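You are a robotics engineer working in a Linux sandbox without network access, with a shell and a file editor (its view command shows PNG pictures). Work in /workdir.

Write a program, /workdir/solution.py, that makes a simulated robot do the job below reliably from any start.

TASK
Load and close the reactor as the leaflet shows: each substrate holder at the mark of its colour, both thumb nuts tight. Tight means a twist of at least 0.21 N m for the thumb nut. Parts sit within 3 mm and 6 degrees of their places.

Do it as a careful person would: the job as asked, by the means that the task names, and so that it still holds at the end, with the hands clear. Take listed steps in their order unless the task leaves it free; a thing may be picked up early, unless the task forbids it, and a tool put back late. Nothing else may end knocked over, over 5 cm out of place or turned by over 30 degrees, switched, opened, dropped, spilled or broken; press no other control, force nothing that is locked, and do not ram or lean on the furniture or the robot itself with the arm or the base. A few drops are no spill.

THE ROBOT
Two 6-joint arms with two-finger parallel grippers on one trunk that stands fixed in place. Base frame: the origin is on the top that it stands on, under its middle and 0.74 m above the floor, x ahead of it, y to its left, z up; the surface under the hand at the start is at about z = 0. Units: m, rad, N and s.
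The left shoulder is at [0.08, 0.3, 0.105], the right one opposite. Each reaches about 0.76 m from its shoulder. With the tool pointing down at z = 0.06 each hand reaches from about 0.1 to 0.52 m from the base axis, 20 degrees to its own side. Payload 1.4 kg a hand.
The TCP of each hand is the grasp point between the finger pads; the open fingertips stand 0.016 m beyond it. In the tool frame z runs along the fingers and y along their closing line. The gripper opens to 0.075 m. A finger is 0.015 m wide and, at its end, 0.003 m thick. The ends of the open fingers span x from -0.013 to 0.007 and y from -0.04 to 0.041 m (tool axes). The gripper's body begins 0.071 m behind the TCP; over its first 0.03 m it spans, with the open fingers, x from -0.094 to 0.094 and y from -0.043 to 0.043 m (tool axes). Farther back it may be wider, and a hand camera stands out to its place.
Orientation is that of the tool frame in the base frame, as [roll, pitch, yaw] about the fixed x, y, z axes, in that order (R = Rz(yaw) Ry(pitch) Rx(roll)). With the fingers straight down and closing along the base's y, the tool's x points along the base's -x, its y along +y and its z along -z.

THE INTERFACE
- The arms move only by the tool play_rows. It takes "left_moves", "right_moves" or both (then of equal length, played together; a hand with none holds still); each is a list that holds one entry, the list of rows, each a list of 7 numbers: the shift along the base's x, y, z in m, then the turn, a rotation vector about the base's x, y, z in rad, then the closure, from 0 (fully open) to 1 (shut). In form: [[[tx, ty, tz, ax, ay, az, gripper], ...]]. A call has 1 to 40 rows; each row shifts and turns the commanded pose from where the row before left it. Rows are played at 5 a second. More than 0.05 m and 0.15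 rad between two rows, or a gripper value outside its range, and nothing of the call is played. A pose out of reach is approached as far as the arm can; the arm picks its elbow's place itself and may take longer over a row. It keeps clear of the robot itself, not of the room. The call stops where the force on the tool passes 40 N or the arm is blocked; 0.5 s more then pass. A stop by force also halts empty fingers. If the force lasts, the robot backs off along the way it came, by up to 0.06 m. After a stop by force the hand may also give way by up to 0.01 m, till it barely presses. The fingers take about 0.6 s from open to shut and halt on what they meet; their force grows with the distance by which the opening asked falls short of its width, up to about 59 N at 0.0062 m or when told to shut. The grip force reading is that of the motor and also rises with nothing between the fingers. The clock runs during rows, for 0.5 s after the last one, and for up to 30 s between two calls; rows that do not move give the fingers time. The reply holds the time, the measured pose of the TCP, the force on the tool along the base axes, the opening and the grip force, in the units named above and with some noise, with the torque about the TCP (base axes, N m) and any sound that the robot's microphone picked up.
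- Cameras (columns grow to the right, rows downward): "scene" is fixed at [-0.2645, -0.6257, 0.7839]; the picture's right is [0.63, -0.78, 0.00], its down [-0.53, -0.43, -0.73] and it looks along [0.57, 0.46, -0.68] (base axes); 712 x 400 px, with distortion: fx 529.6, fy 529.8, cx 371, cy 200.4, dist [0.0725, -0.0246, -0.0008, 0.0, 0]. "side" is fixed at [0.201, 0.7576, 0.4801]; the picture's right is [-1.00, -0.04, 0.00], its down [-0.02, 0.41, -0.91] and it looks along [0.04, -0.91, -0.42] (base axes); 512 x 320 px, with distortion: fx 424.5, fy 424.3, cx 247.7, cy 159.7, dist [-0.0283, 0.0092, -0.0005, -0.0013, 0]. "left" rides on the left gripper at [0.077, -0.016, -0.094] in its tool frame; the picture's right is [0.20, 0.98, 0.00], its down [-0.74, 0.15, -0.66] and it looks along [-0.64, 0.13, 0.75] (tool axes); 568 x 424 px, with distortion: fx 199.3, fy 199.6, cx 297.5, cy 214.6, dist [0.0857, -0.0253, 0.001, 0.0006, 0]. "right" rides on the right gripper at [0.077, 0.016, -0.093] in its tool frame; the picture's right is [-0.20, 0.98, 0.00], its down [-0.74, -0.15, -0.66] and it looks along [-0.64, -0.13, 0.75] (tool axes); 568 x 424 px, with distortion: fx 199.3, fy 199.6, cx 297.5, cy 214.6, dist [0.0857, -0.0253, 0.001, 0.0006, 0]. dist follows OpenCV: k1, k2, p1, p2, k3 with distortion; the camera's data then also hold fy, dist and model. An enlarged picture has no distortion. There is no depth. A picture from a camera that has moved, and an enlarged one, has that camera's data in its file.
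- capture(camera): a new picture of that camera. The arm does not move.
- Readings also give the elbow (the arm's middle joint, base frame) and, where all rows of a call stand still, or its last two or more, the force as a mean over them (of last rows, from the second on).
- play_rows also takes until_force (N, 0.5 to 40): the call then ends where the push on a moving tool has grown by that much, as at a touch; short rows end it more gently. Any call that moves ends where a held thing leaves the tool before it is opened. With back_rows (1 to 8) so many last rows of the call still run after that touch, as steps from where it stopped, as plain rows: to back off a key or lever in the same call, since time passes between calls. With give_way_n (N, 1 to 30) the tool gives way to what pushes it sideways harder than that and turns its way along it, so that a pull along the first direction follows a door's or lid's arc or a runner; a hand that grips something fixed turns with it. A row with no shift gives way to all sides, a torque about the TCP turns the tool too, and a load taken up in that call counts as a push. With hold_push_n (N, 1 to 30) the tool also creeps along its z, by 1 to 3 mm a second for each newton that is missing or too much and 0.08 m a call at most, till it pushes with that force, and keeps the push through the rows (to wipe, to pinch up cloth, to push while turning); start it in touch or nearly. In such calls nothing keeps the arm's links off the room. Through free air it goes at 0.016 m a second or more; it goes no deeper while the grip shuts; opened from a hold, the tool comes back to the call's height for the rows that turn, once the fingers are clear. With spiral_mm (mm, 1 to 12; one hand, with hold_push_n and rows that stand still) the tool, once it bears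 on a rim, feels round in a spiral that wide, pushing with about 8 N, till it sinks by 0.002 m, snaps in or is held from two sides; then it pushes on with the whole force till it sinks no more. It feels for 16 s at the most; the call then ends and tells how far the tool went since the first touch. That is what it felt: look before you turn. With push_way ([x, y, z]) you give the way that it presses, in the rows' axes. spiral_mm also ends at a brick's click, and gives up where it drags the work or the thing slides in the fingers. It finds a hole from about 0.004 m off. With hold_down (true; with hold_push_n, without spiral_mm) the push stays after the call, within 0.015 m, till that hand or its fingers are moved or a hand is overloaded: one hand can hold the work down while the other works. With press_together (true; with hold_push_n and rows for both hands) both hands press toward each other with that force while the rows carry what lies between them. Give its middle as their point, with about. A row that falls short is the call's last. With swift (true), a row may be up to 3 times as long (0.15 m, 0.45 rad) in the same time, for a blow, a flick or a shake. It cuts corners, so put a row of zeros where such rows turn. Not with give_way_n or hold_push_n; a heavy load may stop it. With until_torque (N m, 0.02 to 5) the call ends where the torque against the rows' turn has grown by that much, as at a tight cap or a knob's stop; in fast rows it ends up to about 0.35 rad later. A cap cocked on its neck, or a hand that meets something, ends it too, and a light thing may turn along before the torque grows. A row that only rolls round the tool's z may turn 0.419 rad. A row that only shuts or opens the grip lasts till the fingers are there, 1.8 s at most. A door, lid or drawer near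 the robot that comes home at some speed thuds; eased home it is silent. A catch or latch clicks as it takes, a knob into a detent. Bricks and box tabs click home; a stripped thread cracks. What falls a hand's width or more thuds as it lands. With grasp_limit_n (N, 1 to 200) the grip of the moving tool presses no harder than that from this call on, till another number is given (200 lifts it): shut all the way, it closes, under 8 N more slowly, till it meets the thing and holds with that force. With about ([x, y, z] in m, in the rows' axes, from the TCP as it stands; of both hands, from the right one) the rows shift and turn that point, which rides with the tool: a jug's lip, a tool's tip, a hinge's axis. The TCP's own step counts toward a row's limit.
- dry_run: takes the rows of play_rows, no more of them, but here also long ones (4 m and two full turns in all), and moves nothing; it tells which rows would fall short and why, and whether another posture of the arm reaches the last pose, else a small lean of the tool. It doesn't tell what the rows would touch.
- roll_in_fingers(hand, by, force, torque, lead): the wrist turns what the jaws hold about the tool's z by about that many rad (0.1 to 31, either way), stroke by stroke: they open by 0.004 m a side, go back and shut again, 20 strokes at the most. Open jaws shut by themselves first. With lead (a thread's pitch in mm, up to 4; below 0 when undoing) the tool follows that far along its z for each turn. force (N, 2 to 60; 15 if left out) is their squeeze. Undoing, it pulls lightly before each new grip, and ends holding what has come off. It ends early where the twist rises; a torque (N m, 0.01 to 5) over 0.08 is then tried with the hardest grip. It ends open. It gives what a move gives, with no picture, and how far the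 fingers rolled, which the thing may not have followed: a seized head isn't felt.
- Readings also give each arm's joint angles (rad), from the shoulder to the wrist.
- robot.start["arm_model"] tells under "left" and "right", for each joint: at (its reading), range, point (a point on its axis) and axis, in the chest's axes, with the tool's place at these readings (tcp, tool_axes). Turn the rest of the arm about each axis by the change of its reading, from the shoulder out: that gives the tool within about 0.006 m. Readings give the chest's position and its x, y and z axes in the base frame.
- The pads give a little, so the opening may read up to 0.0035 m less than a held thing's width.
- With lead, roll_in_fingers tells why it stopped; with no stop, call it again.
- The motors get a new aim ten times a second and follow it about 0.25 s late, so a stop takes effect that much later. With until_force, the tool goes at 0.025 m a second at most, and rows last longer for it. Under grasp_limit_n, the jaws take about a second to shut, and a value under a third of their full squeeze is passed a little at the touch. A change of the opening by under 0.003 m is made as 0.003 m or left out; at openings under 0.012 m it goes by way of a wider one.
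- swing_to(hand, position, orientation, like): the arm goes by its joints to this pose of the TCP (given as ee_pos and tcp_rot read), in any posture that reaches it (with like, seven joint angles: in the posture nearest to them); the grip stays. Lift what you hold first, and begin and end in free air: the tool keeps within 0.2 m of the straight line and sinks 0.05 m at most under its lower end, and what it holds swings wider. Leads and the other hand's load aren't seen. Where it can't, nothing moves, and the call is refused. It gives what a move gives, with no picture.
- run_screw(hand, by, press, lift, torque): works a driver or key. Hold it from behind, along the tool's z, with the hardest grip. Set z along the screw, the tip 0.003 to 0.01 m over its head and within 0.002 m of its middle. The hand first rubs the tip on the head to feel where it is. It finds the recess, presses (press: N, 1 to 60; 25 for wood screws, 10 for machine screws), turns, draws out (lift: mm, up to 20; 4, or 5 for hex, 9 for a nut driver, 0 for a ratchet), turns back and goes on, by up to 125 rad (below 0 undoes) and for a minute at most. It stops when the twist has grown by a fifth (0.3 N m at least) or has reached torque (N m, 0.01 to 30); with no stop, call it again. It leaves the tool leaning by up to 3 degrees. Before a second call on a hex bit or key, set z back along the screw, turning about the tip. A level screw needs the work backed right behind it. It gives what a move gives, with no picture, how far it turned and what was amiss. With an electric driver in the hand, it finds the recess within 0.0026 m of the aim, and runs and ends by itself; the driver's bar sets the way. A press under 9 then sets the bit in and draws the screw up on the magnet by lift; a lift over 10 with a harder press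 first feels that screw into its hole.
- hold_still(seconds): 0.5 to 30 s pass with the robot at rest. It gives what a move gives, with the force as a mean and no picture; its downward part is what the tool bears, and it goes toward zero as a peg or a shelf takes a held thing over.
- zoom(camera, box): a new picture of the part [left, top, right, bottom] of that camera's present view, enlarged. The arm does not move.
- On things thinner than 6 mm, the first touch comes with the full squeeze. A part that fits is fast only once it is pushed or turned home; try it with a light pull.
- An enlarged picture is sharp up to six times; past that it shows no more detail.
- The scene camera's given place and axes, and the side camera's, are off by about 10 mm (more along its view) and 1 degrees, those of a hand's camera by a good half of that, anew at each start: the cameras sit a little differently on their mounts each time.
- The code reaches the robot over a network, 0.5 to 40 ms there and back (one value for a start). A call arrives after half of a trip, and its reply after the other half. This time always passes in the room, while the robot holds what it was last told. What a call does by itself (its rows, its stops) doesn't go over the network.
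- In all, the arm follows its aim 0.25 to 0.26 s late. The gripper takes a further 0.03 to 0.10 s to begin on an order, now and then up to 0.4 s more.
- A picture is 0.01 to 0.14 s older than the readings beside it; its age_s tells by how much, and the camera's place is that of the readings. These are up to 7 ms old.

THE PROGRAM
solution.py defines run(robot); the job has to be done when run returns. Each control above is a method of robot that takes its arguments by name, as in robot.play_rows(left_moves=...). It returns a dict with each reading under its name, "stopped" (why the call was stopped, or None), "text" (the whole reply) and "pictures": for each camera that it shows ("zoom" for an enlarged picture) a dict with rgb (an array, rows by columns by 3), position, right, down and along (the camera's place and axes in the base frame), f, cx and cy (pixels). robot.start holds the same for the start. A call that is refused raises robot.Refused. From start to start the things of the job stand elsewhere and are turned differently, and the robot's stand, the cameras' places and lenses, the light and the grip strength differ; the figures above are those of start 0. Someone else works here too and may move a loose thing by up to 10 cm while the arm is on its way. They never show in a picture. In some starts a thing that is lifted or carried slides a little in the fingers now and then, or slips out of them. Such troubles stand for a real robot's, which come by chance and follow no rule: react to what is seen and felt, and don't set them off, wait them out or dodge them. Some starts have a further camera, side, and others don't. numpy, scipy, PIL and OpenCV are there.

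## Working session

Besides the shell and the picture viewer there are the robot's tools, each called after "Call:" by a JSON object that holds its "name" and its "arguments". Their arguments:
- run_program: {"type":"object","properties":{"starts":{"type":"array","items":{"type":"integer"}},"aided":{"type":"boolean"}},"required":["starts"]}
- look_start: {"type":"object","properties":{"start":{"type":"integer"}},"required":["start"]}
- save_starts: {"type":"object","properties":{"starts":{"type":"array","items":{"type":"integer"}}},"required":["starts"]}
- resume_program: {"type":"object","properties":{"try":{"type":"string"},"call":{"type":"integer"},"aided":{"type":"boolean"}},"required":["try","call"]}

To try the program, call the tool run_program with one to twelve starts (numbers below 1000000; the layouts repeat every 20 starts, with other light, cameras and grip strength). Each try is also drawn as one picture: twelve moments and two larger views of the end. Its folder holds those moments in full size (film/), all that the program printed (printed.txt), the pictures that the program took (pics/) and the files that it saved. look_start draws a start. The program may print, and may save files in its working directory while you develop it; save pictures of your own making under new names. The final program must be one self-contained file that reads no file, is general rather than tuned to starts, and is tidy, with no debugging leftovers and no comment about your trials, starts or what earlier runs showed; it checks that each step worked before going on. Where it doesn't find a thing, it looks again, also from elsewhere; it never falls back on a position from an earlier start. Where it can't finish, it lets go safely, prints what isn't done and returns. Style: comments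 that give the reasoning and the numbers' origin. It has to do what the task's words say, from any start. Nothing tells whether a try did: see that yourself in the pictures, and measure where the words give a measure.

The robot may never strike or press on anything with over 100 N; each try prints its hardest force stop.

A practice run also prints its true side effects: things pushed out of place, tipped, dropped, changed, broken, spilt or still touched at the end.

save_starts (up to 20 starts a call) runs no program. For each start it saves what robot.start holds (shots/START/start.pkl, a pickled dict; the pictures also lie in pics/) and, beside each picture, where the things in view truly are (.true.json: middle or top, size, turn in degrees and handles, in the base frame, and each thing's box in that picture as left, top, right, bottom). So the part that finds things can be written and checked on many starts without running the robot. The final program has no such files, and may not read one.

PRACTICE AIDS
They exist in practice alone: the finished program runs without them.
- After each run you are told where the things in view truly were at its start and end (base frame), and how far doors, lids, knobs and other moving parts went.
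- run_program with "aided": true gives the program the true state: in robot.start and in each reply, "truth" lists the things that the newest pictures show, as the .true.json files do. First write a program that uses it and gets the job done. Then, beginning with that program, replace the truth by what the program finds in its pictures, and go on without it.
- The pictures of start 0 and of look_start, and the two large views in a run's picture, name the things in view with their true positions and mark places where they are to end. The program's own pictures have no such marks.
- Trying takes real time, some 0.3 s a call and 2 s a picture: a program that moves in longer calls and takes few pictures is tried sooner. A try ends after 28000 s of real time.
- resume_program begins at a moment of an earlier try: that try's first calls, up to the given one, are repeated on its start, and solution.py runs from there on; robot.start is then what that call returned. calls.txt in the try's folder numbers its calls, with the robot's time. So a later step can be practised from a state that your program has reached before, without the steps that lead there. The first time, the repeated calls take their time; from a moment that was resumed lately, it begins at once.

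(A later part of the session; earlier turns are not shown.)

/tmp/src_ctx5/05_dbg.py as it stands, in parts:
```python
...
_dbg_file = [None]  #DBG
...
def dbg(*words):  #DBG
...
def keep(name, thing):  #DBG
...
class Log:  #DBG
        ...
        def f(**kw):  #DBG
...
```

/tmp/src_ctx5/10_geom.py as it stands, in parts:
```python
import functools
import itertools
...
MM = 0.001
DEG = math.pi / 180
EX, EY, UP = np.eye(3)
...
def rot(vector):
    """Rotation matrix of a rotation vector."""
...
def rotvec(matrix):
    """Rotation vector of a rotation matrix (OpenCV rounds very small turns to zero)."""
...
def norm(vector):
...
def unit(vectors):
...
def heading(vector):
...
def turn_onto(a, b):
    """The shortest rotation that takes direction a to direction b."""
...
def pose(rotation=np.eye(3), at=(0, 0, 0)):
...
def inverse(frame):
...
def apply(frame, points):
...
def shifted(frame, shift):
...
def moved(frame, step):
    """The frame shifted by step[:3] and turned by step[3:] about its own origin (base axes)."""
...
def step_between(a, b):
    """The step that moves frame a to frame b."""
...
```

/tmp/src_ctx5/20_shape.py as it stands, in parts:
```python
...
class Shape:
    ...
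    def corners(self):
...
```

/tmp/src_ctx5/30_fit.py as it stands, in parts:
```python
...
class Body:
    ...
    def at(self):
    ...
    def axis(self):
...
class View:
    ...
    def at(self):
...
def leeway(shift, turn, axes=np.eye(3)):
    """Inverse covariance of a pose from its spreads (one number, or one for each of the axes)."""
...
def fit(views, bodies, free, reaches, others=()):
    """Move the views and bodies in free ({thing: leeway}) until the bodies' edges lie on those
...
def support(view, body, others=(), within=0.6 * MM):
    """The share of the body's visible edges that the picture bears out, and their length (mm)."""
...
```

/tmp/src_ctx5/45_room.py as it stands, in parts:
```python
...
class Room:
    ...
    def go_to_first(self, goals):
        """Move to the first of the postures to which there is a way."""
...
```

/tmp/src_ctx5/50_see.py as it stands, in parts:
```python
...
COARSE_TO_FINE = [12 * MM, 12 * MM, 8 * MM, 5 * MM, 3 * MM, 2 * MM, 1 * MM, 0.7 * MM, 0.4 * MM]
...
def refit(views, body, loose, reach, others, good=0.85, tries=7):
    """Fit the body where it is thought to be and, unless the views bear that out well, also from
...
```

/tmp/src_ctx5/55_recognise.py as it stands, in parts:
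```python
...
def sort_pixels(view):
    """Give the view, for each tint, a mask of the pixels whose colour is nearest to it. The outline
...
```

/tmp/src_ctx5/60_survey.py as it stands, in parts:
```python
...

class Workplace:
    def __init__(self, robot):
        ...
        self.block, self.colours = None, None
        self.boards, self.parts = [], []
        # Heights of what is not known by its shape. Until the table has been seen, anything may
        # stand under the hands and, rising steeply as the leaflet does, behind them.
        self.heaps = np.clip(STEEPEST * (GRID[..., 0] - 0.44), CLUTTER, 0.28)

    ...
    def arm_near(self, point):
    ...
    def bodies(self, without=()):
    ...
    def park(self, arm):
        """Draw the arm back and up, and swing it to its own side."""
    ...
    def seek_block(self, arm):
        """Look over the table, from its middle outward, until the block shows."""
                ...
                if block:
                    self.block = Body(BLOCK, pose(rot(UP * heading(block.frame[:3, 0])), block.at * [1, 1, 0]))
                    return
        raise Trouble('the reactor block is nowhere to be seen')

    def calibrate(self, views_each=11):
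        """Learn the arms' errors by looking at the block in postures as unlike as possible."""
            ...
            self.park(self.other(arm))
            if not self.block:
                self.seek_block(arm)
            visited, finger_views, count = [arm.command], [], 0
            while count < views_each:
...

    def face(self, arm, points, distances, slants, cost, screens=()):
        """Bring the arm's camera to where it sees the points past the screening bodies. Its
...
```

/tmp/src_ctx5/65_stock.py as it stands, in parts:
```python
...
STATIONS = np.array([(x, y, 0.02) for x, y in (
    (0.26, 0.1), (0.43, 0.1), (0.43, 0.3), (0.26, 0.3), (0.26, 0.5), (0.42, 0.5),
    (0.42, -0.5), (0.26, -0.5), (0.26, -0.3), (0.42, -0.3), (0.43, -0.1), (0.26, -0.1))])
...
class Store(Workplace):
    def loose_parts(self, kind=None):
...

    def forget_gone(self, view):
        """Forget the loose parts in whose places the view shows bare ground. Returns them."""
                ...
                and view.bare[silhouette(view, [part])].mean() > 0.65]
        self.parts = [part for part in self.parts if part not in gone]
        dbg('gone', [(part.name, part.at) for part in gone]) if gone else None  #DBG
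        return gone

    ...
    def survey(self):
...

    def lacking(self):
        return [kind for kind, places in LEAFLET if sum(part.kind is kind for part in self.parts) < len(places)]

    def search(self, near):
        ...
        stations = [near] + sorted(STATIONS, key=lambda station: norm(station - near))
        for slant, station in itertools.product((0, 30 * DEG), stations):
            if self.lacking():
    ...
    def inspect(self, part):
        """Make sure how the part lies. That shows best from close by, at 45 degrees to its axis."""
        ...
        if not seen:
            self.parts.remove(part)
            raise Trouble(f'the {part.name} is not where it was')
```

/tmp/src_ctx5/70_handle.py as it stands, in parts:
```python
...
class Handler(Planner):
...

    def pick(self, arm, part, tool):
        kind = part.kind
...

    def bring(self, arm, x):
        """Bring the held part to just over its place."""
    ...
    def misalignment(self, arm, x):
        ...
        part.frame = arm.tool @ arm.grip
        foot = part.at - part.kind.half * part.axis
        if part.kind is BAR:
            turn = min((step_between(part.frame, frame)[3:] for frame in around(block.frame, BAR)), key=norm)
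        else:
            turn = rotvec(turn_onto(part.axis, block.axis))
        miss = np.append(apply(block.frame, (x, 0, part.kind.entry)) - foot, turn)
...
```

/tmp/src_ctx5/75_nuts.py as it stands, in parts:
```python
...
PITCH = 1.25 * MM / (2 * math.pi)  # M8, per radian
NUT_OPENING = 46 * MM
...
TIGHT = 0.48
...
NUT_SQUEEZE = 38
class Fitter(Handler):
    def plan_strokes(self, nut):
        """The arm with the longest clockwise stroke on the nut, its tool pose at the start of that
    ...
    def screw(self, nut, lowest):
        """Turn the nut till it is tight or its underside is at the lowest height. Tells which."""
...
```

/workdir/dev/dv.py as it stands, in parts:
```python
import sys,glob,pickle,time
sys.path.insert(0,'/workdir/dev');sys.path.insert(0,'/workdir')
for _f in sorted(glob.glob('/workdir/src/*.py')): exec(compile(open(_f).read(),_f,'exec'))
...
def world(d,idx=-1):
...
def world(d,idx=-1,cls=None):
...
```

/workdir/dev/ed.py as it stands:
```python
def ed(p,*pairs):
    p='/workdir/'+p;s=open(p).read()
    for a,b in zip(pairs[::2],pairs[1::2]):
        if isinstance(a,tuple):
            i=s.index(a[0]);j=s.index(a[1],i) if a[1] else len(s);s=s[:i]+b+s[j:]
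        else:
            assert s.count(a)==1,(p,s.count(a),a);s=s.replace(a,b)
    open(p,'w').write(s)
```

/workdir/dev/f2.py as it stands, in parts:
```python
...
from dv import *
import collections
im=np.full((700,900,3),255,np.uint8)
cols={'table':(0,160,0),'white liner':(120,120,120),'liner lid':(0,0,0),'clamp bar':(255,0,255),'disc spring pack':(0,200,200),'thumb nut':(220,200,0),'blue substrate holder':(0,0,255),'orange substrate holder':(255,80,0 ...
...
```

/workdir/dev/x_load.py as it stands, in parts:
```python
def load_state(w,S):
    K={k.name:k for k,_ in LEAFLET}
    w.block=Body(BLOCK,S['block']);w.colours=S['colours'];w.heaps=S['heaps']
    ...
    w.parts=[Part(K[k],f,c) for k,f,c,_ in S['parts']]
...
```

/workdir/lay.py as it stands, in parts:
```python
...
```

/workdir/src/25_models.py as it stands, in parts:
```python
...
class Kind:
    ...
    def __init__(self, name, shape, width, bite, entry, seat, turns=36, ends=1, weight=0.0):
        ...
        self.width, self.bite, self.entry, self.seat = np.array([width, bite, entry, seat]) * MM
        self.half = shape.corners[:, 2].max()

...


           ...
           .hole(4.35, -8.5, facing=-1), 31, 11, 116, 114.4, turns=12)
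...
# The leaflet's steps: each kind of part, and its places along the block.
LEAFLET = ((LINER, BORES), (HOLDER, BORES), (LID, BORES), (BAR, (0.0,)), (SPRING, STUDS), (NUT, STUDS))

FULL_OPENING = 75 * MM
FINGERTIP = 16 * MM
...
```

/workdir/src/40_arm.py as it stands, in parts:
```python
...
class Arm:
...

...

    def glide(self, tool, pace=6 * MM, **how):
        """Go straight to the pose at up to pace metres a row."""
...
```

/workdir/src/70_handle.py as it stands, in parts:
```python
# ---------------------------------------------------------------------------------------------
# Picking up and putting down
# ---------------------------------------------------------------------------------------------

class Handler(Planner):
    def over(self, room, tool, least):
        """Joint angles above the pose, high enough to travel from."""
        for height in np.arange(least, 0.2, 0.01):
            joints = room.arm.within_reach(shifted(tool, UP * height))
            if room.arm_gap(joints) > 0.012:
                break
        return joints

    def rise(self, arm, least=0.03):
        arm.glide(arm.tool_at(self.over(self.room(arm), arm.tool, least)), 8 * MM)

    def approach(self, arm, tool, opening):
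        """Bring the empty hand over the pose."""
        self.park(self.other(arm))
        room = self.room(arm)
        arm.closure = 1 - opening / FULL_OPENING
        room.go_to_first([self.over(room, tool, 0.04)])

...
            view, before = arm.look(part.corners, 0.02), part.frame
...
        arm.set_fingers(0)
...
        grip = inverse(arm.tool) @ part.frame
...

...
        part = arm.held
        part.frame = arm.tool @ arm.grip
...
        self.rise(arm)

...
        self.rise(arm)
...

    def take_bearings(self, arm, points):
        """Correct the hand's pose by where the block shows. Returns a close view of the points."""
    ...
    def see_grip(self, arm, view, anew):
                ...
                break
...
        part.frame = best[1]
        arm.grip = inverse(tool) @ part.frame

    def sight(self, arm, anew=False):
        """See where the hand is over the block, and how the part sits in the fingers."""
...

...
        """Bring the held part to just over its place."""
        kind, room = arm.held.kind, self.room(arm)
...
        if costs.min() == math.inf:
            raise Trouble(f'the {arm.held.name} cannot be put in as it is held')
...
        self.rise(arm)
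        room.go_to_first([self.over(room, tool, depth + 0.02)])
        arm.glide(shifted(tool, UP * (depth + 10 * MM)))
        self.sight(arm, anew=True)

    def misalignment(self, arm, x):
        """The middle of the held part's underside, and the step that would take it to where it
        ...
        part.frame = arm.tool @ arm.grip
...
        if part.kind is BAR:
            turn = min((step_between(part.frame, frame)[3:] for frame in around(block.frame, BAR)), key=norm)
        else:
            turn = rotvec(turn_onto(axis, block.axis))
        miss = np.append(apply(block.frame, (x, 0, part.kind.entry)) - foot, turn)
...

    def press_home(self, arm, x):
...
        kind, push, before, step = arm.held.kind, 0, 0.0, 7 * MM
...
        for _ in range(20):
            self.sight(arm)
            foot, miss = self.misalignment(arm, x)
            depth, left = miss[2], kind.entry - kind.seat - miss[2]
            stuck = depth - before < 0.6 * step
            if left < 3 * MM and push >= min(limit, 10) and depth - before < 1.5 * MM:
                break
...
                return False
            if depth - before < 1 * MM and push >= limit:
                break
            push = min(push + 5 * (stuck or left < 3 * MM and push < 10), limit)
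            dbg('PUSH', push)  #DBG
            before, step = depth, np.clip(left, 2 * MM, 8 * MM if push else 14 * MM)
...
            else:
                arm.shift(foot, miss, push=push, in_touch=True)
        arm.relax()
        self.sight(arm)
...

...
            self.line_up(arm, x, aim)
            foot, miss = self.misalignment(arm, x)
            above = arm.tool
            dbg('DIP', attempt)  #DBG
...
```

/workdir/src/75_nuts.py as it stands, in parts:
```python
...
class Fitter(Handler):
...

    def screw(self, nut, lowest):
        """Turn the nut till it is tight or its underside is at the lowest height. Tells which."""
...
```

```bash
cd /workdir; grep -c "def carry\|def bend\|sway" src/40_arm.py; cat > /tmp/e2.py <<'EOF'
import sys;sys.path.insert(0,'/workdir/dev')
from ed import ed
ed('src/70_handle.py',
("    def pick(self, arm, part, tool):","    def take_bearings"),
'''    def pick(self, arm, part, hold):
        """Come down on the part in two stages, looking before each, and grip it."""
        kind, opening = part.kind, part.kind.width + ROOM_TO_PICK
        self.approach(arm, part.frame @ hold, opening)
        for gone in self.forget_gone(sort_pixels(arm.look(part.corners, 0.09))):
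            raise Trouble(f'the {gone.name} has been moved')
        fingers = apply(part.frame @ hold, hand_shape(opening).corners)
        height = part.corners[:, 2].max() - fingers[:, 2].min() + 5 * MM
        for doubt, above, tolerance in ((8 * MM, height, 2.5 * MM), (2 * MM, 0.0, 1.5 * MM)):
            view, before = arm.look(part.corners, 0.02), part.frame
            share = refit([view], part, leeway([doubt, doubt, 1 * MM], [0.005, 0.005, 0.02]), 5 * MM,
                          [view.hand] + self.bodies([part]), good=0.9)
            dbg('pick', part.name, share, step_between(before, part.frame) * 1e3)  #DBG
            keep('pick', (kind.name, part.frame))  #DBG
            if share < 0.55:
                raise Trouble(f'the {part.name} does not lie as it did')
            tool = part.frame @ hold
            between_fingers = UP - tool[2, 1] * tool[:3, 1]
            arm.settle(shifted(tool, between_fingers * above / between_fingers[2]), tolerance)
        arm.set_fingers(0)
        if not kind.fills(arm.opening):
            arm.set_fingers(opening)
            raise Trouble(f'the fingers have missed the {part.name}')
        # The pads centre the part between them and turn it square.
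        grip = inverse(arm.tool) @ part.frame
        dbg('gripped', arm.opening, step_between(inverse(hold), grip) * 1e3)  #DBG
        arm.grip = pose(turn_onto((grip @ hold)[:3, 1], EY) @ grip[:3, :3], grip[:3, 3] * [1, 0, 1])
        arm.carry(part)

    def let_go(self, arm, room):
        part = arm.held
        part.frame = arm.tool @ arm.grip
        arm.carry(None)
        arm.set_fingers(part.kind.width + room)
        self.rise(arm)

    def set_down(self, arm, frame):
        """Carry the held part to the frame and leave it there."""
        part, room = arm.held, self.room(arm)
        tool = self.landing(arm, frame)
        self.rise(arm)
        room.go_to_first([self.over(room, tool, 0.03)])
        self.see_grip(arm, arm.look(apply(arm.tool @ arm.grip, part.shape.corners), 0.015), anew=True)
        tool = self.landing(arm, frame)
        arm.settle(shifted(tool, 8 * MM * UP), 3 * MM)
        arm.glide(shifted(tool, -2.5 * MM * UP), 3 * MM, in_touch=True)
        arm.relax()
        self.let_go(arm, ROOM_TO_PICK)
        part.frame = pose(frame[:3, :3], np.append(part.at[:2], frame[2, 3]))

''',
'''        part.frame = best[1]
        arm.grip = inverse(tool) @ part.frame
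        dbg('grip', best[0], arm.grip[:3, 3] * 1e3, (arm.grip[:2, 2] * 1e3).round())  #DBG
''','''        dbg('grip', best[0], step_between(arm.grip, inverse(tool) @ best[1]) * 1e3)  #DBG
        if best[0] < 0.3:
            raise Trouble(f'it does not show how the {part.name} is held')
        part.frame = best[1]
        arm.grip = inverse(tool) @ part.frame
''',
("    def bring(self, arm, x):","    def misalignment"),
'''    def bring(self, arm, hold, x):
        """Bring the held part to just over its place."""
        kind, room = arm.held.kind, self.room(arm)
        tools, costs = seating_costs(room, kind, self.seat(kind, x), hold)
        if costs.min() == math.inf:
            raise Trouble(f'the {arm.held.name} cannot be put in as it is held')
        tool, depth = tools[costs.argmin()], kind.entry - kind.seat
        self.rise(arm)
        room.go_to_first([self.over(room, tool, depth + 0.02)])
        arm.glide(shifted(tool, UP * (depth + 10 * MM)))
        self.sight(arm, anew=True)

''',
'''        foot = part.at - part.kind.half * part.axis
''','''        axis = part.axis * np.sign(part.axis[2])
        foot = part.at - part.kind.half * axis
''',
"rotvec(turn_onto(part.axis, block.axis))","rotvec(turn_onto(axis, block.axis))",
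("    def press_home(self, arm, x):",None),
'''    def press_home(self, arm, x):
        """Lower the part; wherever it sticks, work it to and fro and push a little harder.
        Tells whether it got past the rim."""
        kind, push, before, step = arm.held.kind, 0, 0.0, 7 * MM
        limit = 25 if kind in (LINER, LID) else 5  # only these two are push fits
        # The bar's far end is out of view, so its depth is less sure; and it can slide but not twist.
        entered = 5 * MM if kind is BAR else 3 * MM
        sway = np.append(self.block.frame[:3, 0] * 3 * MM, [0, 0, 0]) if kind is BAR else np.eye(6)[5] * 0.15
        for _ in range(20):
            self.sight(arm)
            foot, miss = self.misalignment(arm, x)
            depth, left = miss[2], kind.entry - kind.seat - miss[2]
            stuck = depth - before < 0.6 * step
            if left < 3 * MM and push >= min(limit, 10) and depth - before < 1.5 * MM:
                break
            if stuck and depth < entered and (push >= min(limit, 10) or norm(miss[:2]) > 1.8 * MM + norm(sway[:2])):
                return False
            if depth - before < 1 * MM and push >= limit:
                break
            push = min(push + 5 * (stuck or left < 3 * MM and push < 10), limit)
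            dbg('PUSH', push)  #DBG
            before, step = depth, np.clip(left, 2 * MM, 8 * MM if push else 14 * MM)
            miss[:2] *= depth < 5 * MM or not (push or kind is BAR)  # from then on the bore or stud guides it
            miss[2] = -step if depth > 3 * MM else -4 * MM
            if push and (kind is not BAR or left > 8 * MM):
                arm.wiggle(foot, miss, sway, push)
            else:
                arm.shift(foot, miss, push=push, in_touch=True)
        arm.relax()
        self.sight(arm)
        self.misalignment(arm, x)  #DBG
        return depth > entered

    def dip_in(self, arm, x):
        """Line the held part up and dip it in. If it lands on the rim, lift it and aim a little aside."""
        kind, aim = arm.held.kind, np.zeros(6)
        for attempt in range(7):
            self.line_up(arm, x, aim)
            foot, miss = self.misalignment(arm, x)
            above = arm.tool
            dbg('DIP', attempt)  #DBG
            arm.dip(foot, min(7 * MM, kind.entry - kind.seat + 3 * MM) - miss[2])
            if kind is NUT:  # it centres itself on the stud's tip, and stays there until it is turned
                self.sight(arm)
                if norm(self.misalignment(arm, x)[1][:2]) < 1.5 * MM:
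                    return arm.relax()
            elif self.press_home(arm, x):
                return
            arm.glide(above, in_touch=True)
            self.sight(arm)
            if kind is BAR:
                aim[:3] = (-1) ** attempt * (attempt // 2 + 1) * 1.5 * MM * self.block.frame[:3, 0]
            else:
                aim[:3] = 0.6 * MM * math.sqrt(attempt) * rot(UP * 2.4 * attempt)[0]  # a sunflower spiral
        raise Trouble(f'the {arm.held.name} does not go in')

    def insert(self, arm, hold, x):
        """Put the part that has just been gripped in its place, and let go of it."""
        miss = self.misalignment(arm, x)[1]
        if norm(miss[:2]) < 3 * MM and miss[2] > 3 * MM:  # it was left part of the way in
            self.press_home(arm, x)
        else:
            self.bring(arm, hold, x)
            slid = step_between(inverse(hold), arm.grip)
            if norm(slid[:3]) > 6 * MM or norm(slid[3:]) > 6 * DEG:
                self.bring(arm, inverse(arm.grip), x)
            self.dip_in(arm, x)
        self.let_go(arm, ROOM_TO_LET_GO)

    def height_over_seat(self, arm, part, x):
        """Find the part on the axis of its bore or stud. Returns how far it is from home
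        (infinite if it is not there), and leaves it in the pose found."""
        kind, was = part.kind, part.frame
        seat = min(around(self.seat(kind, x), kind), key=lambda frame: norm(frame - was))
        view = self.take_bearings(arm, np.vstack([apply(seat, kind.shape.corners) + UP * rise
                                                  for rise in (0, kind.entry - kind.seat)]))
        others, best = [view.hand] + self.bodies([part]), (0.5, None)
        lowest = NUT_DOWN - kind.seat if kind is NUT else 0
        for rise, turn in itertools.product(np.arange(lowest, kind.entry - kind.seat + MM, 1.5 * MM),
                                            (0, 10, 20) if kind is NUT else (0,)):
            part.frame = seat @ pose(rot(UP * turn * DEG))
            part.frame = shifted(part.frame, UP * rise)
            fit([view], [part], {part: leeway([0.4 * MM, 0.4 * MM, 2 * MM], [0.01, 0.01, 0.1])},
                COARSE_TO_FINE[-4:], others)
            share, length = support(view, part, others)
            score = share * min(length / 25, 1) - min(20 * abs(part.at[2] - seat[2, 3]), 0.08) * (kind is not NUT)
            best = max(best, (score, part.frame), key=lambda found: found[0])
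        part.frame = was if best[1] is None else best[1]
        dbg('SEAT', part.name, best[0], step_between(seat, part.frame) * 1e3)  #DBG
        keep('seat', (kind.name, inverse(view.correction) @ part.frame, inverse(view.correction) @ self.block.frame))  #DBG
        return math.inf if best[1] is None else part.at[2] - seat[2, 3]


''')
ed('src/40_arm.py',
"    def glide(self, tool, pace=6 * MM, **how):",
'''    def relax(self):
        """Stop pushing against whatever the hand touches."""
        self.steer([self.joints], in_touch=True)

    def glide(self, tool, pace=6 * MM, **how):''')
ed('src/25_models.py',
'''        self.half = shape.corners[:, 2].max()
''','''        self.half = shape.corners[:, 2].max()

    def fills(self, opening):
        """Whether shut fingers that read this opening can be holding such a part (the pads give)."""
        return abs(opening + 1 * MM - self.width) < 3 * MM
''',
"# The leaflet's steps","NUT_DOWN = 109 * MM  # a nut is put on its stud's tip, and from there screwed down onto the spring pack\n# The leaflet's steps")
EOF
python /tmp/e2.py; grep -n "TQ\|ARC\|SCREWED\|TRUTH\|REPLY" runs/027_start12/dbg.txt | cut -c1-150 | awk 'NR<=75'
```

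```text
6
66:[47 959s] ARC left 160 10
74:[57 989s] TQ 2 [-2.  3.  0.] 307 160 122.3
79:[61 1004s] TQ 0 [-4.  4.  0.] 293 160 121.8
84:[65 1019s] TQ 4 [ 1. -0.  0.] 311 160 121.2
89:[69 1034s] TQ 1 [-3.  5.  0.] 291 160 120.7
94:[73 1049s] TQ 2 [-3.  3.  1.] 309 160 120.1
99:[77 1064s] TQ 1 [-3.  3.  0.] 291 160 119.6
104:[81 1080s] TQ 4 [-2.  2. -2.] 309 160 119
109:[85 1095s] TQ -3 [-1.  2. -1.] 293 160 118.5
114:[89 1108s] TQ 5 [-2.  2.  0.] 311 95 118.1
116:[90 1110s] TQ 2 [-2.  3.  0.] 311 103 118.1
118:[91 1112s] TQ 6 [ 1. -1.  0.] 311 111 118.1
120:[92 1113s] TQ 1 [ 1. -0.  1.] 311 119 118
122:[93 1115s] TQ -1 [-0.  0.  1.] 311 127 118
124:[94 1117s] TQ 3 [-2.  3.  1.] 311 135 118
126:[95 1119s] TQ 6 [ 1. -1.  1.] 311 143 118
128:[96 1120s] TQ 4 [ 0. -0. -0.] 311 151 117.9
130:[97 1122s] TQ 8 [ 2. -4.  2.] 311 159 117.9
132:[98 1124s] TQ 10 [-4.  3. -0.] 311 160 117.9
137:[102 1135s] TQ 5 [-3.  4. -1.] 290 8 117.9
139:[103 1136s] TQ -1 [ 2. -2.  2.] 290 16 117.8
141:[104 1138s] TQ 8 [ 2. -4.  3.] 290 24 117.8
143:[105 1140s] TQ 9 [-4.  3.  1.] 290 32 117.8
145:[106 1142s] TQ 7 [ 2. -3.  4.] 290 40 117.8
147:[107 1143s] TQ 3 [-4.  4. -1.] 290 48 117.7
149:[108 1145s] TQ 7 [ 3. -3.  3.] 290 56 117.7
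151:[109 1147s] TQ 6 [-2.  1.  0.] 290 64 117.7
153:[110 1149s] TQ 5 [ 1. -1.  1.] 290 72 117.7
155:[111 1150s] TQ 0 [-2.  3. -1.] 290 80 117.6
157:[112 1152s] TQ 5 [ 1. -2.  3.] 290 88 117.6
159:[113 1154s] TQ 2 [ 1. -1.  2.] 290 96 117.6
161:[114 1156s] TQ 11 [ 1. -0.  1.] 290 104 117.5
163:[115 1157s] TQ 8 [-1.  2.  0.] 290 112 117.5
165:[116 1159s] TQ 6 [0. 1. 1.] 290 120 117.5
168:[118 1163s] SCREWED False
169:[119 1163s] TRUTH [('lock', 58, -106, 0), (' bar', 93, 74, 0), ('pack', 103, -148, 0), ('pack', 103, -10, 0), (' nut', 118, -64, 0), (' nut', 123,
170:[119 1163s] ARC right 245 5
179:[130 1197s] TQ 4 [0. 0. 2.] 291 245 122
184:[134 1217s] TQ 12 [-1.  0.  3.] 309 245 121.2
189:[138 1236s] TQ 1 [-1.  0.  1.] 291 245 120.3
194:[142 1256s] TQ 1 [-1. -1.  1.] 309 245 119.5
199:[146 1276s] TQ 1 [1. 1. 0.] 291 245 118.7
204:[150 1293s] TQ 12 [-1.  3.  1.] 309 150 118.1
206:[151 1295s] TQ 5 [2. 1. 2.] 309 158 118.1
208:[152 1297s] TQ 0 [1. 0. 2.] 309 166 118.1
210:[153 1298s] TQ -2 [2. 2. 2.] 309 174 118
212:[154 1300s] TQ 6 [4. 2. 3.] 309 182 118
214:[155 1302s] TQ 1 [0. 2. 2.] 309 190 118
216:[156 1304s] TQ -2 [1. 3. 1.] 309 198 118
218:[157 1305s] TQ 2 [-0. -1.  1.] 308 206 117.9
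220:[158 1307s] TQ 4 [1. 1. 3.] 308 214 117.9
222:[159 1309s] TQ 2 [1. 2. 0.] 307 222 117.9
224:[160 1311s] TQ -7 [0. 1. 1.] 307 230 117.8
226:[161 1312s] TQ 1 [-0.  0. -0.] 307 238 117.8
228:[162 1314s] TQ 2 [-2. -0.  1.] 307 245 117.8
233:[166 1327s] TQ 5 [1. 1. 2.] 305 8 117.8
235:[167 1329s] TQ 3 [-1. -1.  1.] 305 16 117.7
237:[168 1331s] TQ 5 [0. 2. 2.] 305 24 117.7
239:[169 1332s] TQ 3 [-2.  2.  1.] 305 32 117.7
241:[170 1334s] TQ 2 [-1.  1.  0.] 305 40 117.7
243:[171 1336s] TQ 3 [-1.  0.  0.] 305 48 117.6
245:[172 1338s] TQ 4 [-1.  1.  0.] 304 56 117.6
247:[173 1339s] TQ 7 [-1.  1. -0.] 304 64 117.6
249:[174 1341s] TQ -1 [-0.  2.  1.] 304 72 117.5
251:[175 1343s] TQ 4 [-4.  1.  0.] 304 80 117.5
253:[176 1345s] TQ 9 [-2.  1. -0.] 302 88 117.5
255:[177 1346s] TQ 4 [2. 2. 1.] 302 96 117.5
257:[178 1348s] TQ 5 [-1.  1. -0.] 302 104 117.4
259:[179 1350s] TQ 7 [-3. -1.  0.] 302 112 117.4
261:[180 1352s] TQ 9 [-0.  0.  0.] 302 120 117.4
263:[181 1353s] TQ 6 [-1.  1. -1.] 302 128 117.3
265:[182 1355s] TQ 5 [2. 2. 2.] 301 136 117.3
267:[183 1357s] TQ 7 [0. 1. 1.] 301 144 117.3
269:[184 1359s] TQ 10 [1. 1. 2.] 301 152 117.3
271:[185 1360s] TQ 11 [1. 1. 0.] 300 160 117.2
```

```bash
cd /workdir; cat > /tmp/e3.py <<'EOF'
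import sys;sys.path.insert(0,'/workdir/dev')
from ed import ed
ed('src/70_handle.py',
("    def insert(self, arm, hold, x):",None),
'''    def is_partly_in(self, arm, x):
        miss = self.misalignment(arm, x)[1]
        return norm(miss[:2]) < 5 * MM and miss[2] > 3 * MM and norm(miss[3:]) < 10 * DEG

    def insert(self, arm, hold, x):
        """Put the part that has just been gripped in its place, and let go of it."""
        if self.is_partly_in(arm, x):
            self.press_home(arm, x)
        else:
            self.bring(arm, hold, x)
            slid = step_between(inverse(hold), arm.grip)
            if norm(slid[:3]) > 6 * MM or norm(slid[3:]) > 6 * DEG:
                self.bring(arm, inverse(arm.grip), x)
            self.dip_in(arm, x)
        self.let_go(arm, ROOM_TO_LET_GO)

    def height_on_axis(self, view, part, seat, expected):
        """The height of the part's underside if the view shows it on the vertical through its seat."""
        kind, others, best = part.kind, [view.hand] + self.bodies([part]), (0.5, math.inf)
        heights = np.arange(min(kind.seat, NUT_DOWN), kind.entry + MM, 1.5 * MM)
        for height, turn in itertools.product([expected, *heights], (0, 10, 20) if kind is NUT else (0,)):
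            guess = Part(kind, seat @ pose(rot(UP * turn * DEG), UP * (height - kind.seat)))
            fit([view], [guess], {guess: leeway([0.3 * MM, 0.3 * MM, 2 * MM], [0.01, 0.01, 0.1])},
                COARSE_TO_FINE[-4:], others)
            share, length = support(view, guess, others)
            seen = guess.at[2] - kind.half
            score = share * min(length / 25, 1) - min(20 * abs(seen - expected), 0.1)
            if score > best[0]: self.seat_guess = guess.frame  #DBG
            best = max(best, (score, seen))
        dbg('SEAT', part.name, best[0], (best[1] - expected) * 1e3, step_between(seat, getattr(self, 'seat_guess', seat)) * 1e3)  #DBG
        keep('seat', (kind.name, inverse(view.correction) @ getattr(self, 'seat_guess', seat), inverse(view.correction) @ self.block.frame))  #DBG
        return best[1]

    def check_place(self, arm, part, x, expected):
        """See whether the part is at x with its underside at the expected height; in doubt, also
        from elsewhere. One that stands proud of its seat still counts as loose."""
        kind, seat, seen = part.kind, self.seat(part.kind, x), []
        corners = apply(seat, kind.shape.corners)
        span = np.vstack([corners, corners + UP * (kind.entry - kind.seat)])
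        span = span[span[:, 2] > BLOCK_TOP]
        part.frame = shifted(seat, UP * (expected - kind.seat))
        while len(seen) < 3 and all(abs(height - expected) > 2.5 * MM for height in seen):
            if seen:
                last = unit((arm.tool @ arm.mount)[:3, 3] - part.at)
                self.face(arm, span, (0.17, 0.3), (25 * DEG, 55 * DEG), lambda sights: sights @ last,
                          self.bodies([part, self.block]))
            seen.append(self.height_on_axis(self.take_bearings(arm, span), part, seat, expected))
        height = expected if abs(seen[-1] - expected) <= 2.5 * MM else np.median(seen)
        if height == math.inf:
            self.forget(part)
            raise Trouble(f'the {part.name} is not in its place')
        part.frame = shifted(seat, UP * (height - kind.seat))
        part.place = x if height <= kind.seat else None


''')
ed('src/65_stock.py',
'''    def forget_gone(self, view):''','''    def forget(self, part):
        self.parts.remove(part)
        self.lost_at = part.at

    def forget_gone(self, view):''',
'''        self.parts = [part for part in self.parts if part not in gone]
''','''        for part in gone:
            self.forget(part)
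''',
("    def lacking(self):","        for slant, station in"),
'''    def colour_for(self, kind, x):
        return self.colours[BORES.index(x)] if kind is HOLDER else None

    def lacking(self):
        needed = collections.Counter((kind, self.colour_for(kind, x)) for kind, x in LEAFLET)
        return needed - collections.Counter((part.kind, part.colour) for part in self.parts)

    def search(self):
        """Look for the lacking parts, outward from where one was last missed; then once more, aslant."""
        near = np.clip(self.lost_at, STATIONS.min(0) - [0.04, 0.08, 0], STATIONS.max(0) + [0.04, 0.08, 0])
        stations = [near] + sorted(STATIONS, key=lambda station: norm(station - near))
''',
"            self.parts.remove(part)\n            raise Trouble(f'the {part.name} is not where it was')",
"            self.forget(part)\n            raise Trouble(f'the {part.name} is not where it was')")
ed('src/60_survey.py',"        self.boards, self.parts = [], []\n","        self.boards, self.parts = [], []\n        self.lost_at = np.array([0.3, 0, 0])  # where to begin looking for a part\n",
"    def face(self, arm, points,",
'''    def check_block(self):
        """Look at the block anew; if it has been moved, so has all that is in it."""
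        arm, was = self.arm_near(self.block.at), self.block.frame
        fitted = [part for part in self.parts if part.place is not None]
        self.face(arm, self.block.corners, (0.25, 0.35), (20 * DEG, 45 * DEG), lambda sights: sights @ was[:3, 1])
        for _ in range(4):
            seen = find_block(arm.look(self.block.corners, 0.03), [self.block.frame], fitted)
            if seen and np.abs(seen.corners - self.block.corners)[:, :2].max() < 5 * MM:
                break
            self.block = standing_flat(seen) if seen else self.seek_block(arm)
        for part in fitted:
            part.frame = self.block.frame @ inverse(was) @ part.frame
        return arm

    def face(self, arm, points,''',
'''                    self.block = Body(BLOCK, pose(rot(UP * heading(block.frame[:3, 0])), block.at * [1, 1, 0]))
                    return
''','''                    return standing_flat(block)
''',
'''            if not self.block:
                self.seek_block(arm)
''','''            self.block = self.block or self.seek_block(arm)
''',
"class Workplace:",'''def standing_flat(block):
    return Body(BLOCK, pose(rot(UP * heading(block.frame[:3, 0])), block.at * [1, 1, 0]))


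class Workplace:''')
ed('src/25_models.py',
("# The leaflet's steps","FULL_OPENING"),
'''# The leaflet's steps in their order: a kind of part, and its place along the block.
LEAFLET = [*itertools.product((LINER, HOLDER, LID), BORES), (BAR, 0.0), *itertools.product((SPRING, NUT), STUDS)]

''')
ed('src/10_geom.py',"import functools","import collections\nimport functools")
ed('src/75_nuts.py',
("    def screw(self, nut, lowest):",None),
'''    def screw(self, nut):
        """Run the nut down to its spring pack or, once it is there, give it up to two thirds of a turn.
        Tells whether it got tight."""
        arm, hold, stroke = self.plan_strokes(nut)
        lowest = min(NUT_DOWN, nut.at[2] - NUT.half - 0.8 * MM)

        def turn(start, end, gripping):
            angles = np.linspace(start, end, math.ceil(abs(end - start) / 0.125) + 1)[1:]
            tools = turns_about(2, nut.at, -angles) @ pose(at=nut.at) @ hold
            tools[:, 2, 3] -= gripping * PITCH * (angles - start)
            # A light push helps the thread to catch.
            arm.steer(arm.joints_for(tools), gripping, 3 * (gripping and to_go(NUT_DOWN) > 7 * math.pi))
            nut.frame = moved(nut.frame, -gripping * (end - start) * np.append(PITCH * UP, UP))

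        def to_go(height):
            return (nut.at[2] - NUT.half - height) / PITCH

        self.approach(arm, pose(at=nut.at) @ hold, NUT_OPENING)
        self.take_bearings(arm, nut.corners)
        arm.settle(pose(at=nut.at) @ hold, 1.5 * MM)
        angle, twist, squeeze = 0.0, 0.0, NUT_SQUEEZE
        while twist < TIGHT and to_go(lowest) > 0:
            if angle:
                turn(angle, 0, False)
            angle = 0.0
            arm.set_fingers(0, squeeze)
            if not NUT.fills(arm.opening):
                raise Trouble('the fingers have missed the thumb nut')
            while twist < TIGHT and to_go(lowest) > 0 and angle < stroke - DEG:
                # The twist can only be read at rest, so the last half turn is made in small steps.
                step = min(max(to_go(NUT_DOWN) - 1, 3 * DEG if twist > 0.2 else 8 * DEG), stroke - angle)
                turn(angle, angle + step, True)
                angle, twist, before = angle + step, arm.torque[2], twist
                dbg('TQ', round(twist * 100), arm.force.round(), round(arm.opening * 1e4), round(angle / DEG), round(nut.at[2] * 1e3, 2))  #DBG
                if before > 0.3 and twist < before - 0.08:  # the pads have slipped
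                    squeeze += 8
                    arm.set_fingers(0, squeeze)
            arm.set_fingers(NUT_OPENING)
        self.rise(arm)
        self.check_place(arm, nut, nut.place, nut.at[2] - NUT.half)
        if twist >= TIGHT and to_go(NUT_DOWN + 1.5 * MM) > 0:
            raise Trouble('the thumb nut binds before it is down')
        return twist >= TIGHT


''')
open('/workdir/src/80_job.py','w').write('''# ---------------------------------------------------------------------------------------------
# The job
# ---------------------------------------------------------------------------------------------

PATIENCE = 14  # moves and mishaps allowed for each of the leaflet's steps


class Job(Fitter):
    def __init__(self, robot):
        super().__init__(robot)
        self.surveyed = False
        self.in_work = None  # the part last taken in hand, and its place
        # Tightening one nut eases the other, so the nuts take turns until three in a row are tight.
        self.turns_at_nuts, self.tight_in_a_row = 0, 0

    def undone(self):
        fitted = {(part.kind, part.place) for part in self.parts}
        return [step for step in LEAFLET if step not in fitted]

    def move_part(self, kind, x):
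        """Take a part of the kind to its place, or one stopover nearer to it."""
        parts = [part for part in self.loose_parts(kind) if part.colour == self.colour_for(kind, x)]
        if not parts:
            raise Trouble(f'a {kind.name} is nowhere to be seen')
        # Near and upright ones go first, which makes room for the awkward ones.
        part = min(parts, key=lambda part: norm(part.at - self.seat(kind, x)[:3, 3]) - 0.3 * part.axis[2])
        if norm((part.at - self.seat(kind, x)[:3, 3])[:2]) > MM:
            self.inspect(part)
        arm, hold, stopover = self.plan(part, x)
        self.pick(arm, part, hold)
        self.in_work = part, x
        if stopover is None:
            self.insert(arm, hold, x)
            self.check_place(arm, part, x, kind.seat)
        else:
            self.set_down(arm, stopover)
        if kind is NUT and part.place is not None:
            self.screw(part)  # on the stud's tip it is easily knocked off

    def tighten(self):
        x = STUDS[self.turns_at_nuts % 2]
        nut = next(part for part in self.parts if (part.kind, part.place) == (NUT, x))
        self.in_work = nut, x
        self.tight_in_a_row = self.tight_in_a_row + 1 if self.screw(nut) else 0
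        self.turns_at_nuts += 1

    def advance(self):
        """Do the next thing that is to be done."""
        if not self.colours:
            self.calibrate()
        elif not self.surveyed:
            self.survey()
            self.surveyed = True
            self.search()
        elif self.undone():
            self.move_part(*self.undone()[0])
        else:
            self.tighten()
        self.in_work = None
        snapshot(self)  #DBG

    def put_aside(self, arm):
        """Set the held part down at the nearest free place, upright if the grip allows."""
        frames = [way[0] for way in self.stopovers(arm.held)]
        for frame in sorted(frames, key=lambda frame: norm(frame[:3, 3] - arm.tool[:3, 3]) - frame[2, 2]):
            with contextlib.suppress(Trouble):
                self.landing(arm, frame)
                break
        else:
            raise Trouble(f'there is nowhere to put the {arm.held.name} down')
        self.set_down(arm, frame)

    def free_hands(self):
        """Leave whatever is in the fingers where it is safe, and get clear of things."""
        for arm in self.arms:
            arm.relax()
            if arm.held and not arm.held.kind.fills(arm.opening):  # it has slipped out
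                arm.held.frame = arm.tool @ arm.grip
                self.forget(arm.held)
                arm.carry(None)
            if arm.held and self.is_partly_in(arm, self.in_work[1]):
                self.let_go(arm, ROOM_TO_LET_GO)
            elif arm.held:
                self.put_aside(arm)
            elif arm.closure == 1:
                arm.set_fingers(max(arm.opening + ROOM_TO_LET_GO, 0.03))
            if self.room(arm).arm_gap(arm.joints) < 0.01:
                self.rise(arm)

    def recover(self):
        """After a mishap: free the hands, and look how things stand now."""
        self.free_hands()
        if self.in_work:
            part, x = self.in_work
            arm = self.check_block()
            self.in_work = None
            if norm((part.at - self.seat(part.kind, x)[:3, 3])[:2]) < 0.02:  # it may have got home all the same
                self.parts += [part] * (part not in self.parts)
                self.check_place(arm, part, x, part.kind.seat if part.place is None else part.at[2] - part.kind.half)
        if self.surveyed:
            self.search()

    def work(self):
        tries, upset = collections.Counter(), False
        while self.undone() or self.tight_in_a_row < 3:
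            stage = self.surveyed, len(self.undone())
            tries[stage] += 1
            if tries[stage] > PATIENCE:
                return
            try:
                if upset:
                    self.recover()
                self.advance()
                upset = False
            except (Trouble, self.robot.Refused) as trouble:
                print(f'Looking again: {trouble}.')
                dbg('TROUBLE', trouble)  #DBG
                upset = True

    def finish(self):
        """Draw both hands back, and tell how far the job has got."""
        for _ in range(3):
            with contextlib.suppress(Trouble, self.robot.Refused):
                self.free_hands()
                for arm in self.arms:
                    self.park(arm)
                break
        undone = collections.Counter(kind.name for kind, _ in self.undone())
        for name, count in undone.items():
            print(f'Not done: {count} x {name} not in place.')
        if self.tight_in_a_row < 3:
            print('Not done: the thumb nuts are not tight.')
        elif not undone:
            print('The reactor is loaded and closed.')


def run(robot):
    robot = Log(robot)  #DBG
    job = Job(robot)
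    try:
        for arm in job.arms:  # up and back from the parts, before anything is known of them
            with contextlib.suppress(Halted):
                arm.follow([np.append(-0.25, PARKED[1:])])
        job.work()
    finally:
        job.finish()
''')
open('/workdir/src/00_head.py','w').write('''"""Load and close the reactor: liners, substrate holders, lids, clamp bar, spring packs, thumb nuts.

The arms are soft and their readings are off by degrees, while the fits leave about a millimetre.
So everything is measured with the hand cameras, by fitting the parts' known shapes to edges:

1. Each hand looks at the block from many postures, which gives its place and the arm's errors.
2. The table is surveyed for the parts, and for what has to be kept clear of.
3. Each part is inspected, picked up and brought over its place. There the camera shows both the
   block and the part in the fingers, and the part is lined up, lowered and pressed home.
4. The nuts are turned stroke by stroke until the twist shows that they are tight.

Every step is checked. After a mishap the robot frees its hands, looks again and goes on from there.
"""

''')
EOF
python /tmp/e3.py && sed -i "s/K={k.name:k for k,_ in LEAFLET}/K={k.name:k for k,_ in LEAFLET}/" dev/x_load.py && ./build.sh && python -m pyflakes solution.py 2>&1 | head
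```

```text
2162 solution.py
python3.13: No module named pyflakes
```

```bash
cd /workdir; sed -i 's/^import collections$/import collections\nimport contextlib/' src/10_geom.py; cat > dev/smoke.py <<'EOF'
"""flow test with a purely kinematic robot and blind vision"""
import sys;sys.path.insert(0,'/workdir/dev')
import dv;from dv import *
d=sys.argv[1];w=world(d,cls=Job);w.surveyed=True
class R:
    class Refused(Exception): pass
    def __init__(s): s.start=w.robot.start;s.last={};s.T={a.name:a.linkage.forward(a.command) for a in w.arms};s.t=0;s.n=0
    def play_rows(s,**kw):
        a=[a for a in w.arms if a.name+'_moves' in kw][0];h=a.name
        for r in kw[h+'_moves'][0]:
            assert norm(r[:3])<=.05 and norm(r[3:6])<=.15;s.T[h]=moved(s.T[h],np.array(r[:6]));s.t+=.2
        s.t+=.5;s.n+=1;q=a.linkage.backward(s.T[h]);k=(w.undone()or[(NUT,)])[0][0]
        if a.held and w.in_work:
            F=a.tool_at(q)@a.grip;S=w.seat(k,w.in_work[1])
            if norm((F-S)[:2,3])<.01 and F[2,3]<S[2,3]: q=a.joints_for(shifted(a.tool_at(q),UP*(S-F)[2,3]))
        tq=.5*(bool(w.in_work) and w.in_work[0].kind is NUT and w.in_work[0].at[2]<.1171)
        return {h+'_joint angles':np.insert(q,2,0),h+'_width':max(.075*(1-r[6]),k.width-.001),h+'_contact_force':[0]*3,h+'_moment':[0,0,tq],h+'_finger_force':0,'stopped':None,'text':''}
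    def zoom(s,**kw): s.n+=1;return {'pictures':{'zoom':dict(rgb=np.full((42,56,3),128,np.uint8),f=20,cx=28,cy=21)}}
rb=w.robot=R()
for a in w.arms: a.robot=rb
dv.support=lambda *a,**k:(1.,100);dv.fit=lambda v,b,f,*a:{t:np.eye(6) for t in f};w.inspect=lambda p:None;w.search=lambda:None;w.check_block=lambda:w.arms[1]
w.work();w.finish();print(rb.t,rb.n)
EOF
time python dev/smoke.py runs/028_start21 2>&1 | tail -20
```

```text
Looking again: the right arm cannot reach there.
Looking again: the right arm cannot reach there.
Looking again: the right arm cannot reach there.
Looking again: the right arm cannot reach there.
Looking again: the right arm cannot reach there.
Looking again: the right arm cannot reach there.
Looking again: the right arm cannot reach there.
Looking again: the right arm cannot reach there.
Looking again: the right arm cannot reach there.
Looking again: the right arm cannot reach there.
Looking again: the right arm cannot reach there.
Looking again: the right arm cannot reach there.
Not done: 1 x liner not in place.
Not done: 3 x holder not in place.
Not done: 3 x lid not in place.
Not done: 1 x clamp bar not in place.
Not done: 2 x spring pack not in place.
Not done: 2 x thumb nut not in place.
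Not done: the thumb nuts are not tight.
406.09999999998826 267
real	0m21.290s
user	0m23.105s
sys	0m0.202s
```

```bash
cd /workdir; python - <<'EOF'
import sys;sys.path.insert(0,'/workdir/dev')
from ed import ed
ed('src/80_job.py',"dbg('TROUBLE', trouble)  #DBG","dbg('TROUBLE', trouble, '>'.join(f.name for f in __import__('traceback').extract_tb(trouble.__traceback__)))  #DBG")
ed('dev/smoke.py',"w.work();","dv._dbg_file[0]=open('/tmp/smoke.txt','w');dv.keep=lambda *a:None\nw.work();")
EOF
python dev/smoke.py runs/028_start21 >/dev/null 2>&1; grep -n "plan\|TROUBLE" /tmp/smoke.txt | head -8 | cut -c1-220; grep -B6 -m1 TROUBLE /tmp/smoke.txt | cut -c1-220
```

```text
1:[0 0s] plan liner left cost 4.609 end 0 lean 0 (array([ 0.2 , -0.01,  0.03]), array([0., 0., 1.]))
16:[0 0s] plan liner right cost 0.3402 end 0 lean 0 None
160:[0 0s] plan liner left cost 10.19 end 1 lean 90 (array([0.46, 0.26, 0.02]), array([0., 1., 0.]))
176:[0 0s] plan liner left cost 5.905 end 0 lean -55 (array([ 0.18, -0.09,  0.03]), array([0., 0., 1.]))
191:[0 0s] plan liner right cost 0.3489 end 0 lean 0 None
330:[0 0s] TROUBLE a liner is nowhere to be seen work>advance>move_part
334:[0 0s] TROUBLE a liner is nowhere to be seen work>advance>move_part
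337:[0 0s] TROUBLE the right arm cannot reach there work>recover>free_hands>rise>over>within_reach
[0 0s] grip 1 [ 0. -0. -0. -0.  0.  0.]
[0 0s]  miss [183.49   7.18 242.32 -22.62 -30.61   0.  ] []
[0 0s]   fingers 0.043 0.043 0
[0 0s]   steer 25 left [ 1.08  5.03  3.1  -0.27 -1.06  0.78] [-0.71 -0.96 -1.73] trim [-1.  1.  0. -2.  1. -1.] F [0 0 0] [0. 0. 0.]
[0 0s] bearings 1 [0. 0. 0. 0. 0. 0.]
[0 0s] SEAT liner 1 -3.469e-15 [0. 0. 0. 0. 0. 0.]
[0 0s] TROUBLE a liner is nowhere to be seen work>advance>move_part
```

```bash
cd /workdir; sed -n '16,50p' /tmp/smoke.txt | grep -v "bearings\|grip 1" | cut -c1-150
```

```text
[0 0s] plan liner right cost 0.3402 end 0 lean 0 None
[0 0s] pick liner 1 [0. 0. 0. 0. 0. 0.]
[0 0s]   steer 5 left [ 2.55  4.69 -7.48 -2.08 -5.18 -4.3 ] [-0.4   3.   -0.05] trim [-3. -4.  1.  3.  4.  3.] F [0 0 0] [0. 0. 0.]
[0 0s]   steer 3 left [ 1.65  1.41  0.56 -2.52 -1.55 -1.29] [-0.51  0.72 -0.68] trim [-3. -3.  1.  3.  3.  2.] F [0 0 0] [0. 0. 0.]
[0 0s] pick liner 1 [0. 0. 0. 0. 0. 0.]
[0 0s]   steer 4 left [ 2.55  0.42 -2.63 -0.62 -2.57 -1.69] [-0.71  1.4   0.33] trim [-3. -3. -1.  2.  3.  2.] F [0 0 0] [0. 0. 0.]
[0 0s]   steer 3 left [ 1.65  2.93  2.01 -2.09 -0.47 -1.69] [-0.57  0.06 -1.4 ] trim [-3. -3. -1.  2.  3.  2.] F [0 0 0] [0. 0. 0.]
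[0 0s]   steer 3 left [ 2.55  0.13  0.61 -2.09 -2.57 -1.69] [-0.94  0.85 -0.31] trim [-3. -3. -1.  2.  3.  2.] F [0 0 0] [0. 0. 0.]
[0 0s]   fingers 0 0.035 0
[0 0s] gripped 0.035 [-1.06  0.8   0.3  -1.43 -2.52 -4.23]
[0 0s]  miss [ 109.36 -142.36   56.2    -0.25    1.42    0.  ] []
[0 0s]   steer 5 left [ 2.55  5.73  2.01 -3.99 -2.57 -1.69] [-0.94  0.83 -2.39] trim [-3.  1.  1. -1.  3.  2.] F [0 0 0] [0. 0. 0.]
[0 0s]   steer 3 left [ -3.29 -10.12   3.26   8.76   8.68  -5.06] [-0.83 -3.78  2.4 ] trim [ 2. 10. -2. -1. -7.  5.] F [0 0 0] [0. 0. 0.]
[0 0s]  miss [  0.01  -5.2  -11.31 -10.11  -5.26   0.  ] []
[0 0s]   steer 3 left [-1.49 -7.32  0.98  2.63  4.48 -3.76] [ 0.08 -1.47  1.97] trim [ 1.  5. -2.  1. -3.  2.] F [0 0 0] [0. 0. 0.]
[0 0s]  miss [ -0.12  -1.99  -3.03 -12.71   8.68   0.  ] []
[0 0s] NUDGE [ 0.28 -1.67  0.   -5.74 -0.12  0.  ]
[0 0s]   steer 6 left [-1.35 -5.    1.69 -3.01  5.54 -2.43] [ 1.06 -0.86  1.19] trim [ 1.  5. -2. -1.  0.  2.] F [0 0 0] [0. 0. 0.]
[0 0s]  miss [ 1.13 -1.17 -2.14 -6.12  2.33  0.  ] []
[0 0s] NUDGE [ 1.42 -0.94  0.   -1.16 -3.91  0.  ]
[0 0s]   steer 6 left [-1.35 -5.    1.69 -0.9   1.66 -2.43] [ 0.27 -0.66  1.02] trim [ 1.  5. -2. -2.  2.  2.] F [0 0 0] [0. 0. 0.]
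[0 0s]  miss [ 0.2  -0.8  -1.43 -0.16  4.01  0.  ] []
[0 0s]   steer 3 left [-0.45 -2.2   0.29  1.63 -1.6  -1.13] [-0.44 -0.18  0.46] trim [ 1.  3. -2. -2.  2.  2.] F [0 0 0] [0. 0. 0.]
[0 0s]  miss [ -1.15  -0.67  -4.54 -10.16  15.32   0.  ] []
[0 0s] NUDGE [-0.57 -0.21  0.    0.25  2.13  0.  ]
[0 0s]   steer 6 left [-1.03 -3.46  1.69 -0.27 -1.6  -1.64] [-0.26 -0.26  0.46] trim [ 1.  3. -2. -2.  2.  2.] F [0 0 0] [0. 0. 0.]
[0 0s]  miss [-0.8  -0.58 -4.04 -7.13 12.62  0.  ] []
[0 0s]  miss [-0.8  -0.58 -4.04 -7.13 12.62  0.  ] []
[0 0s] DIP 0
```

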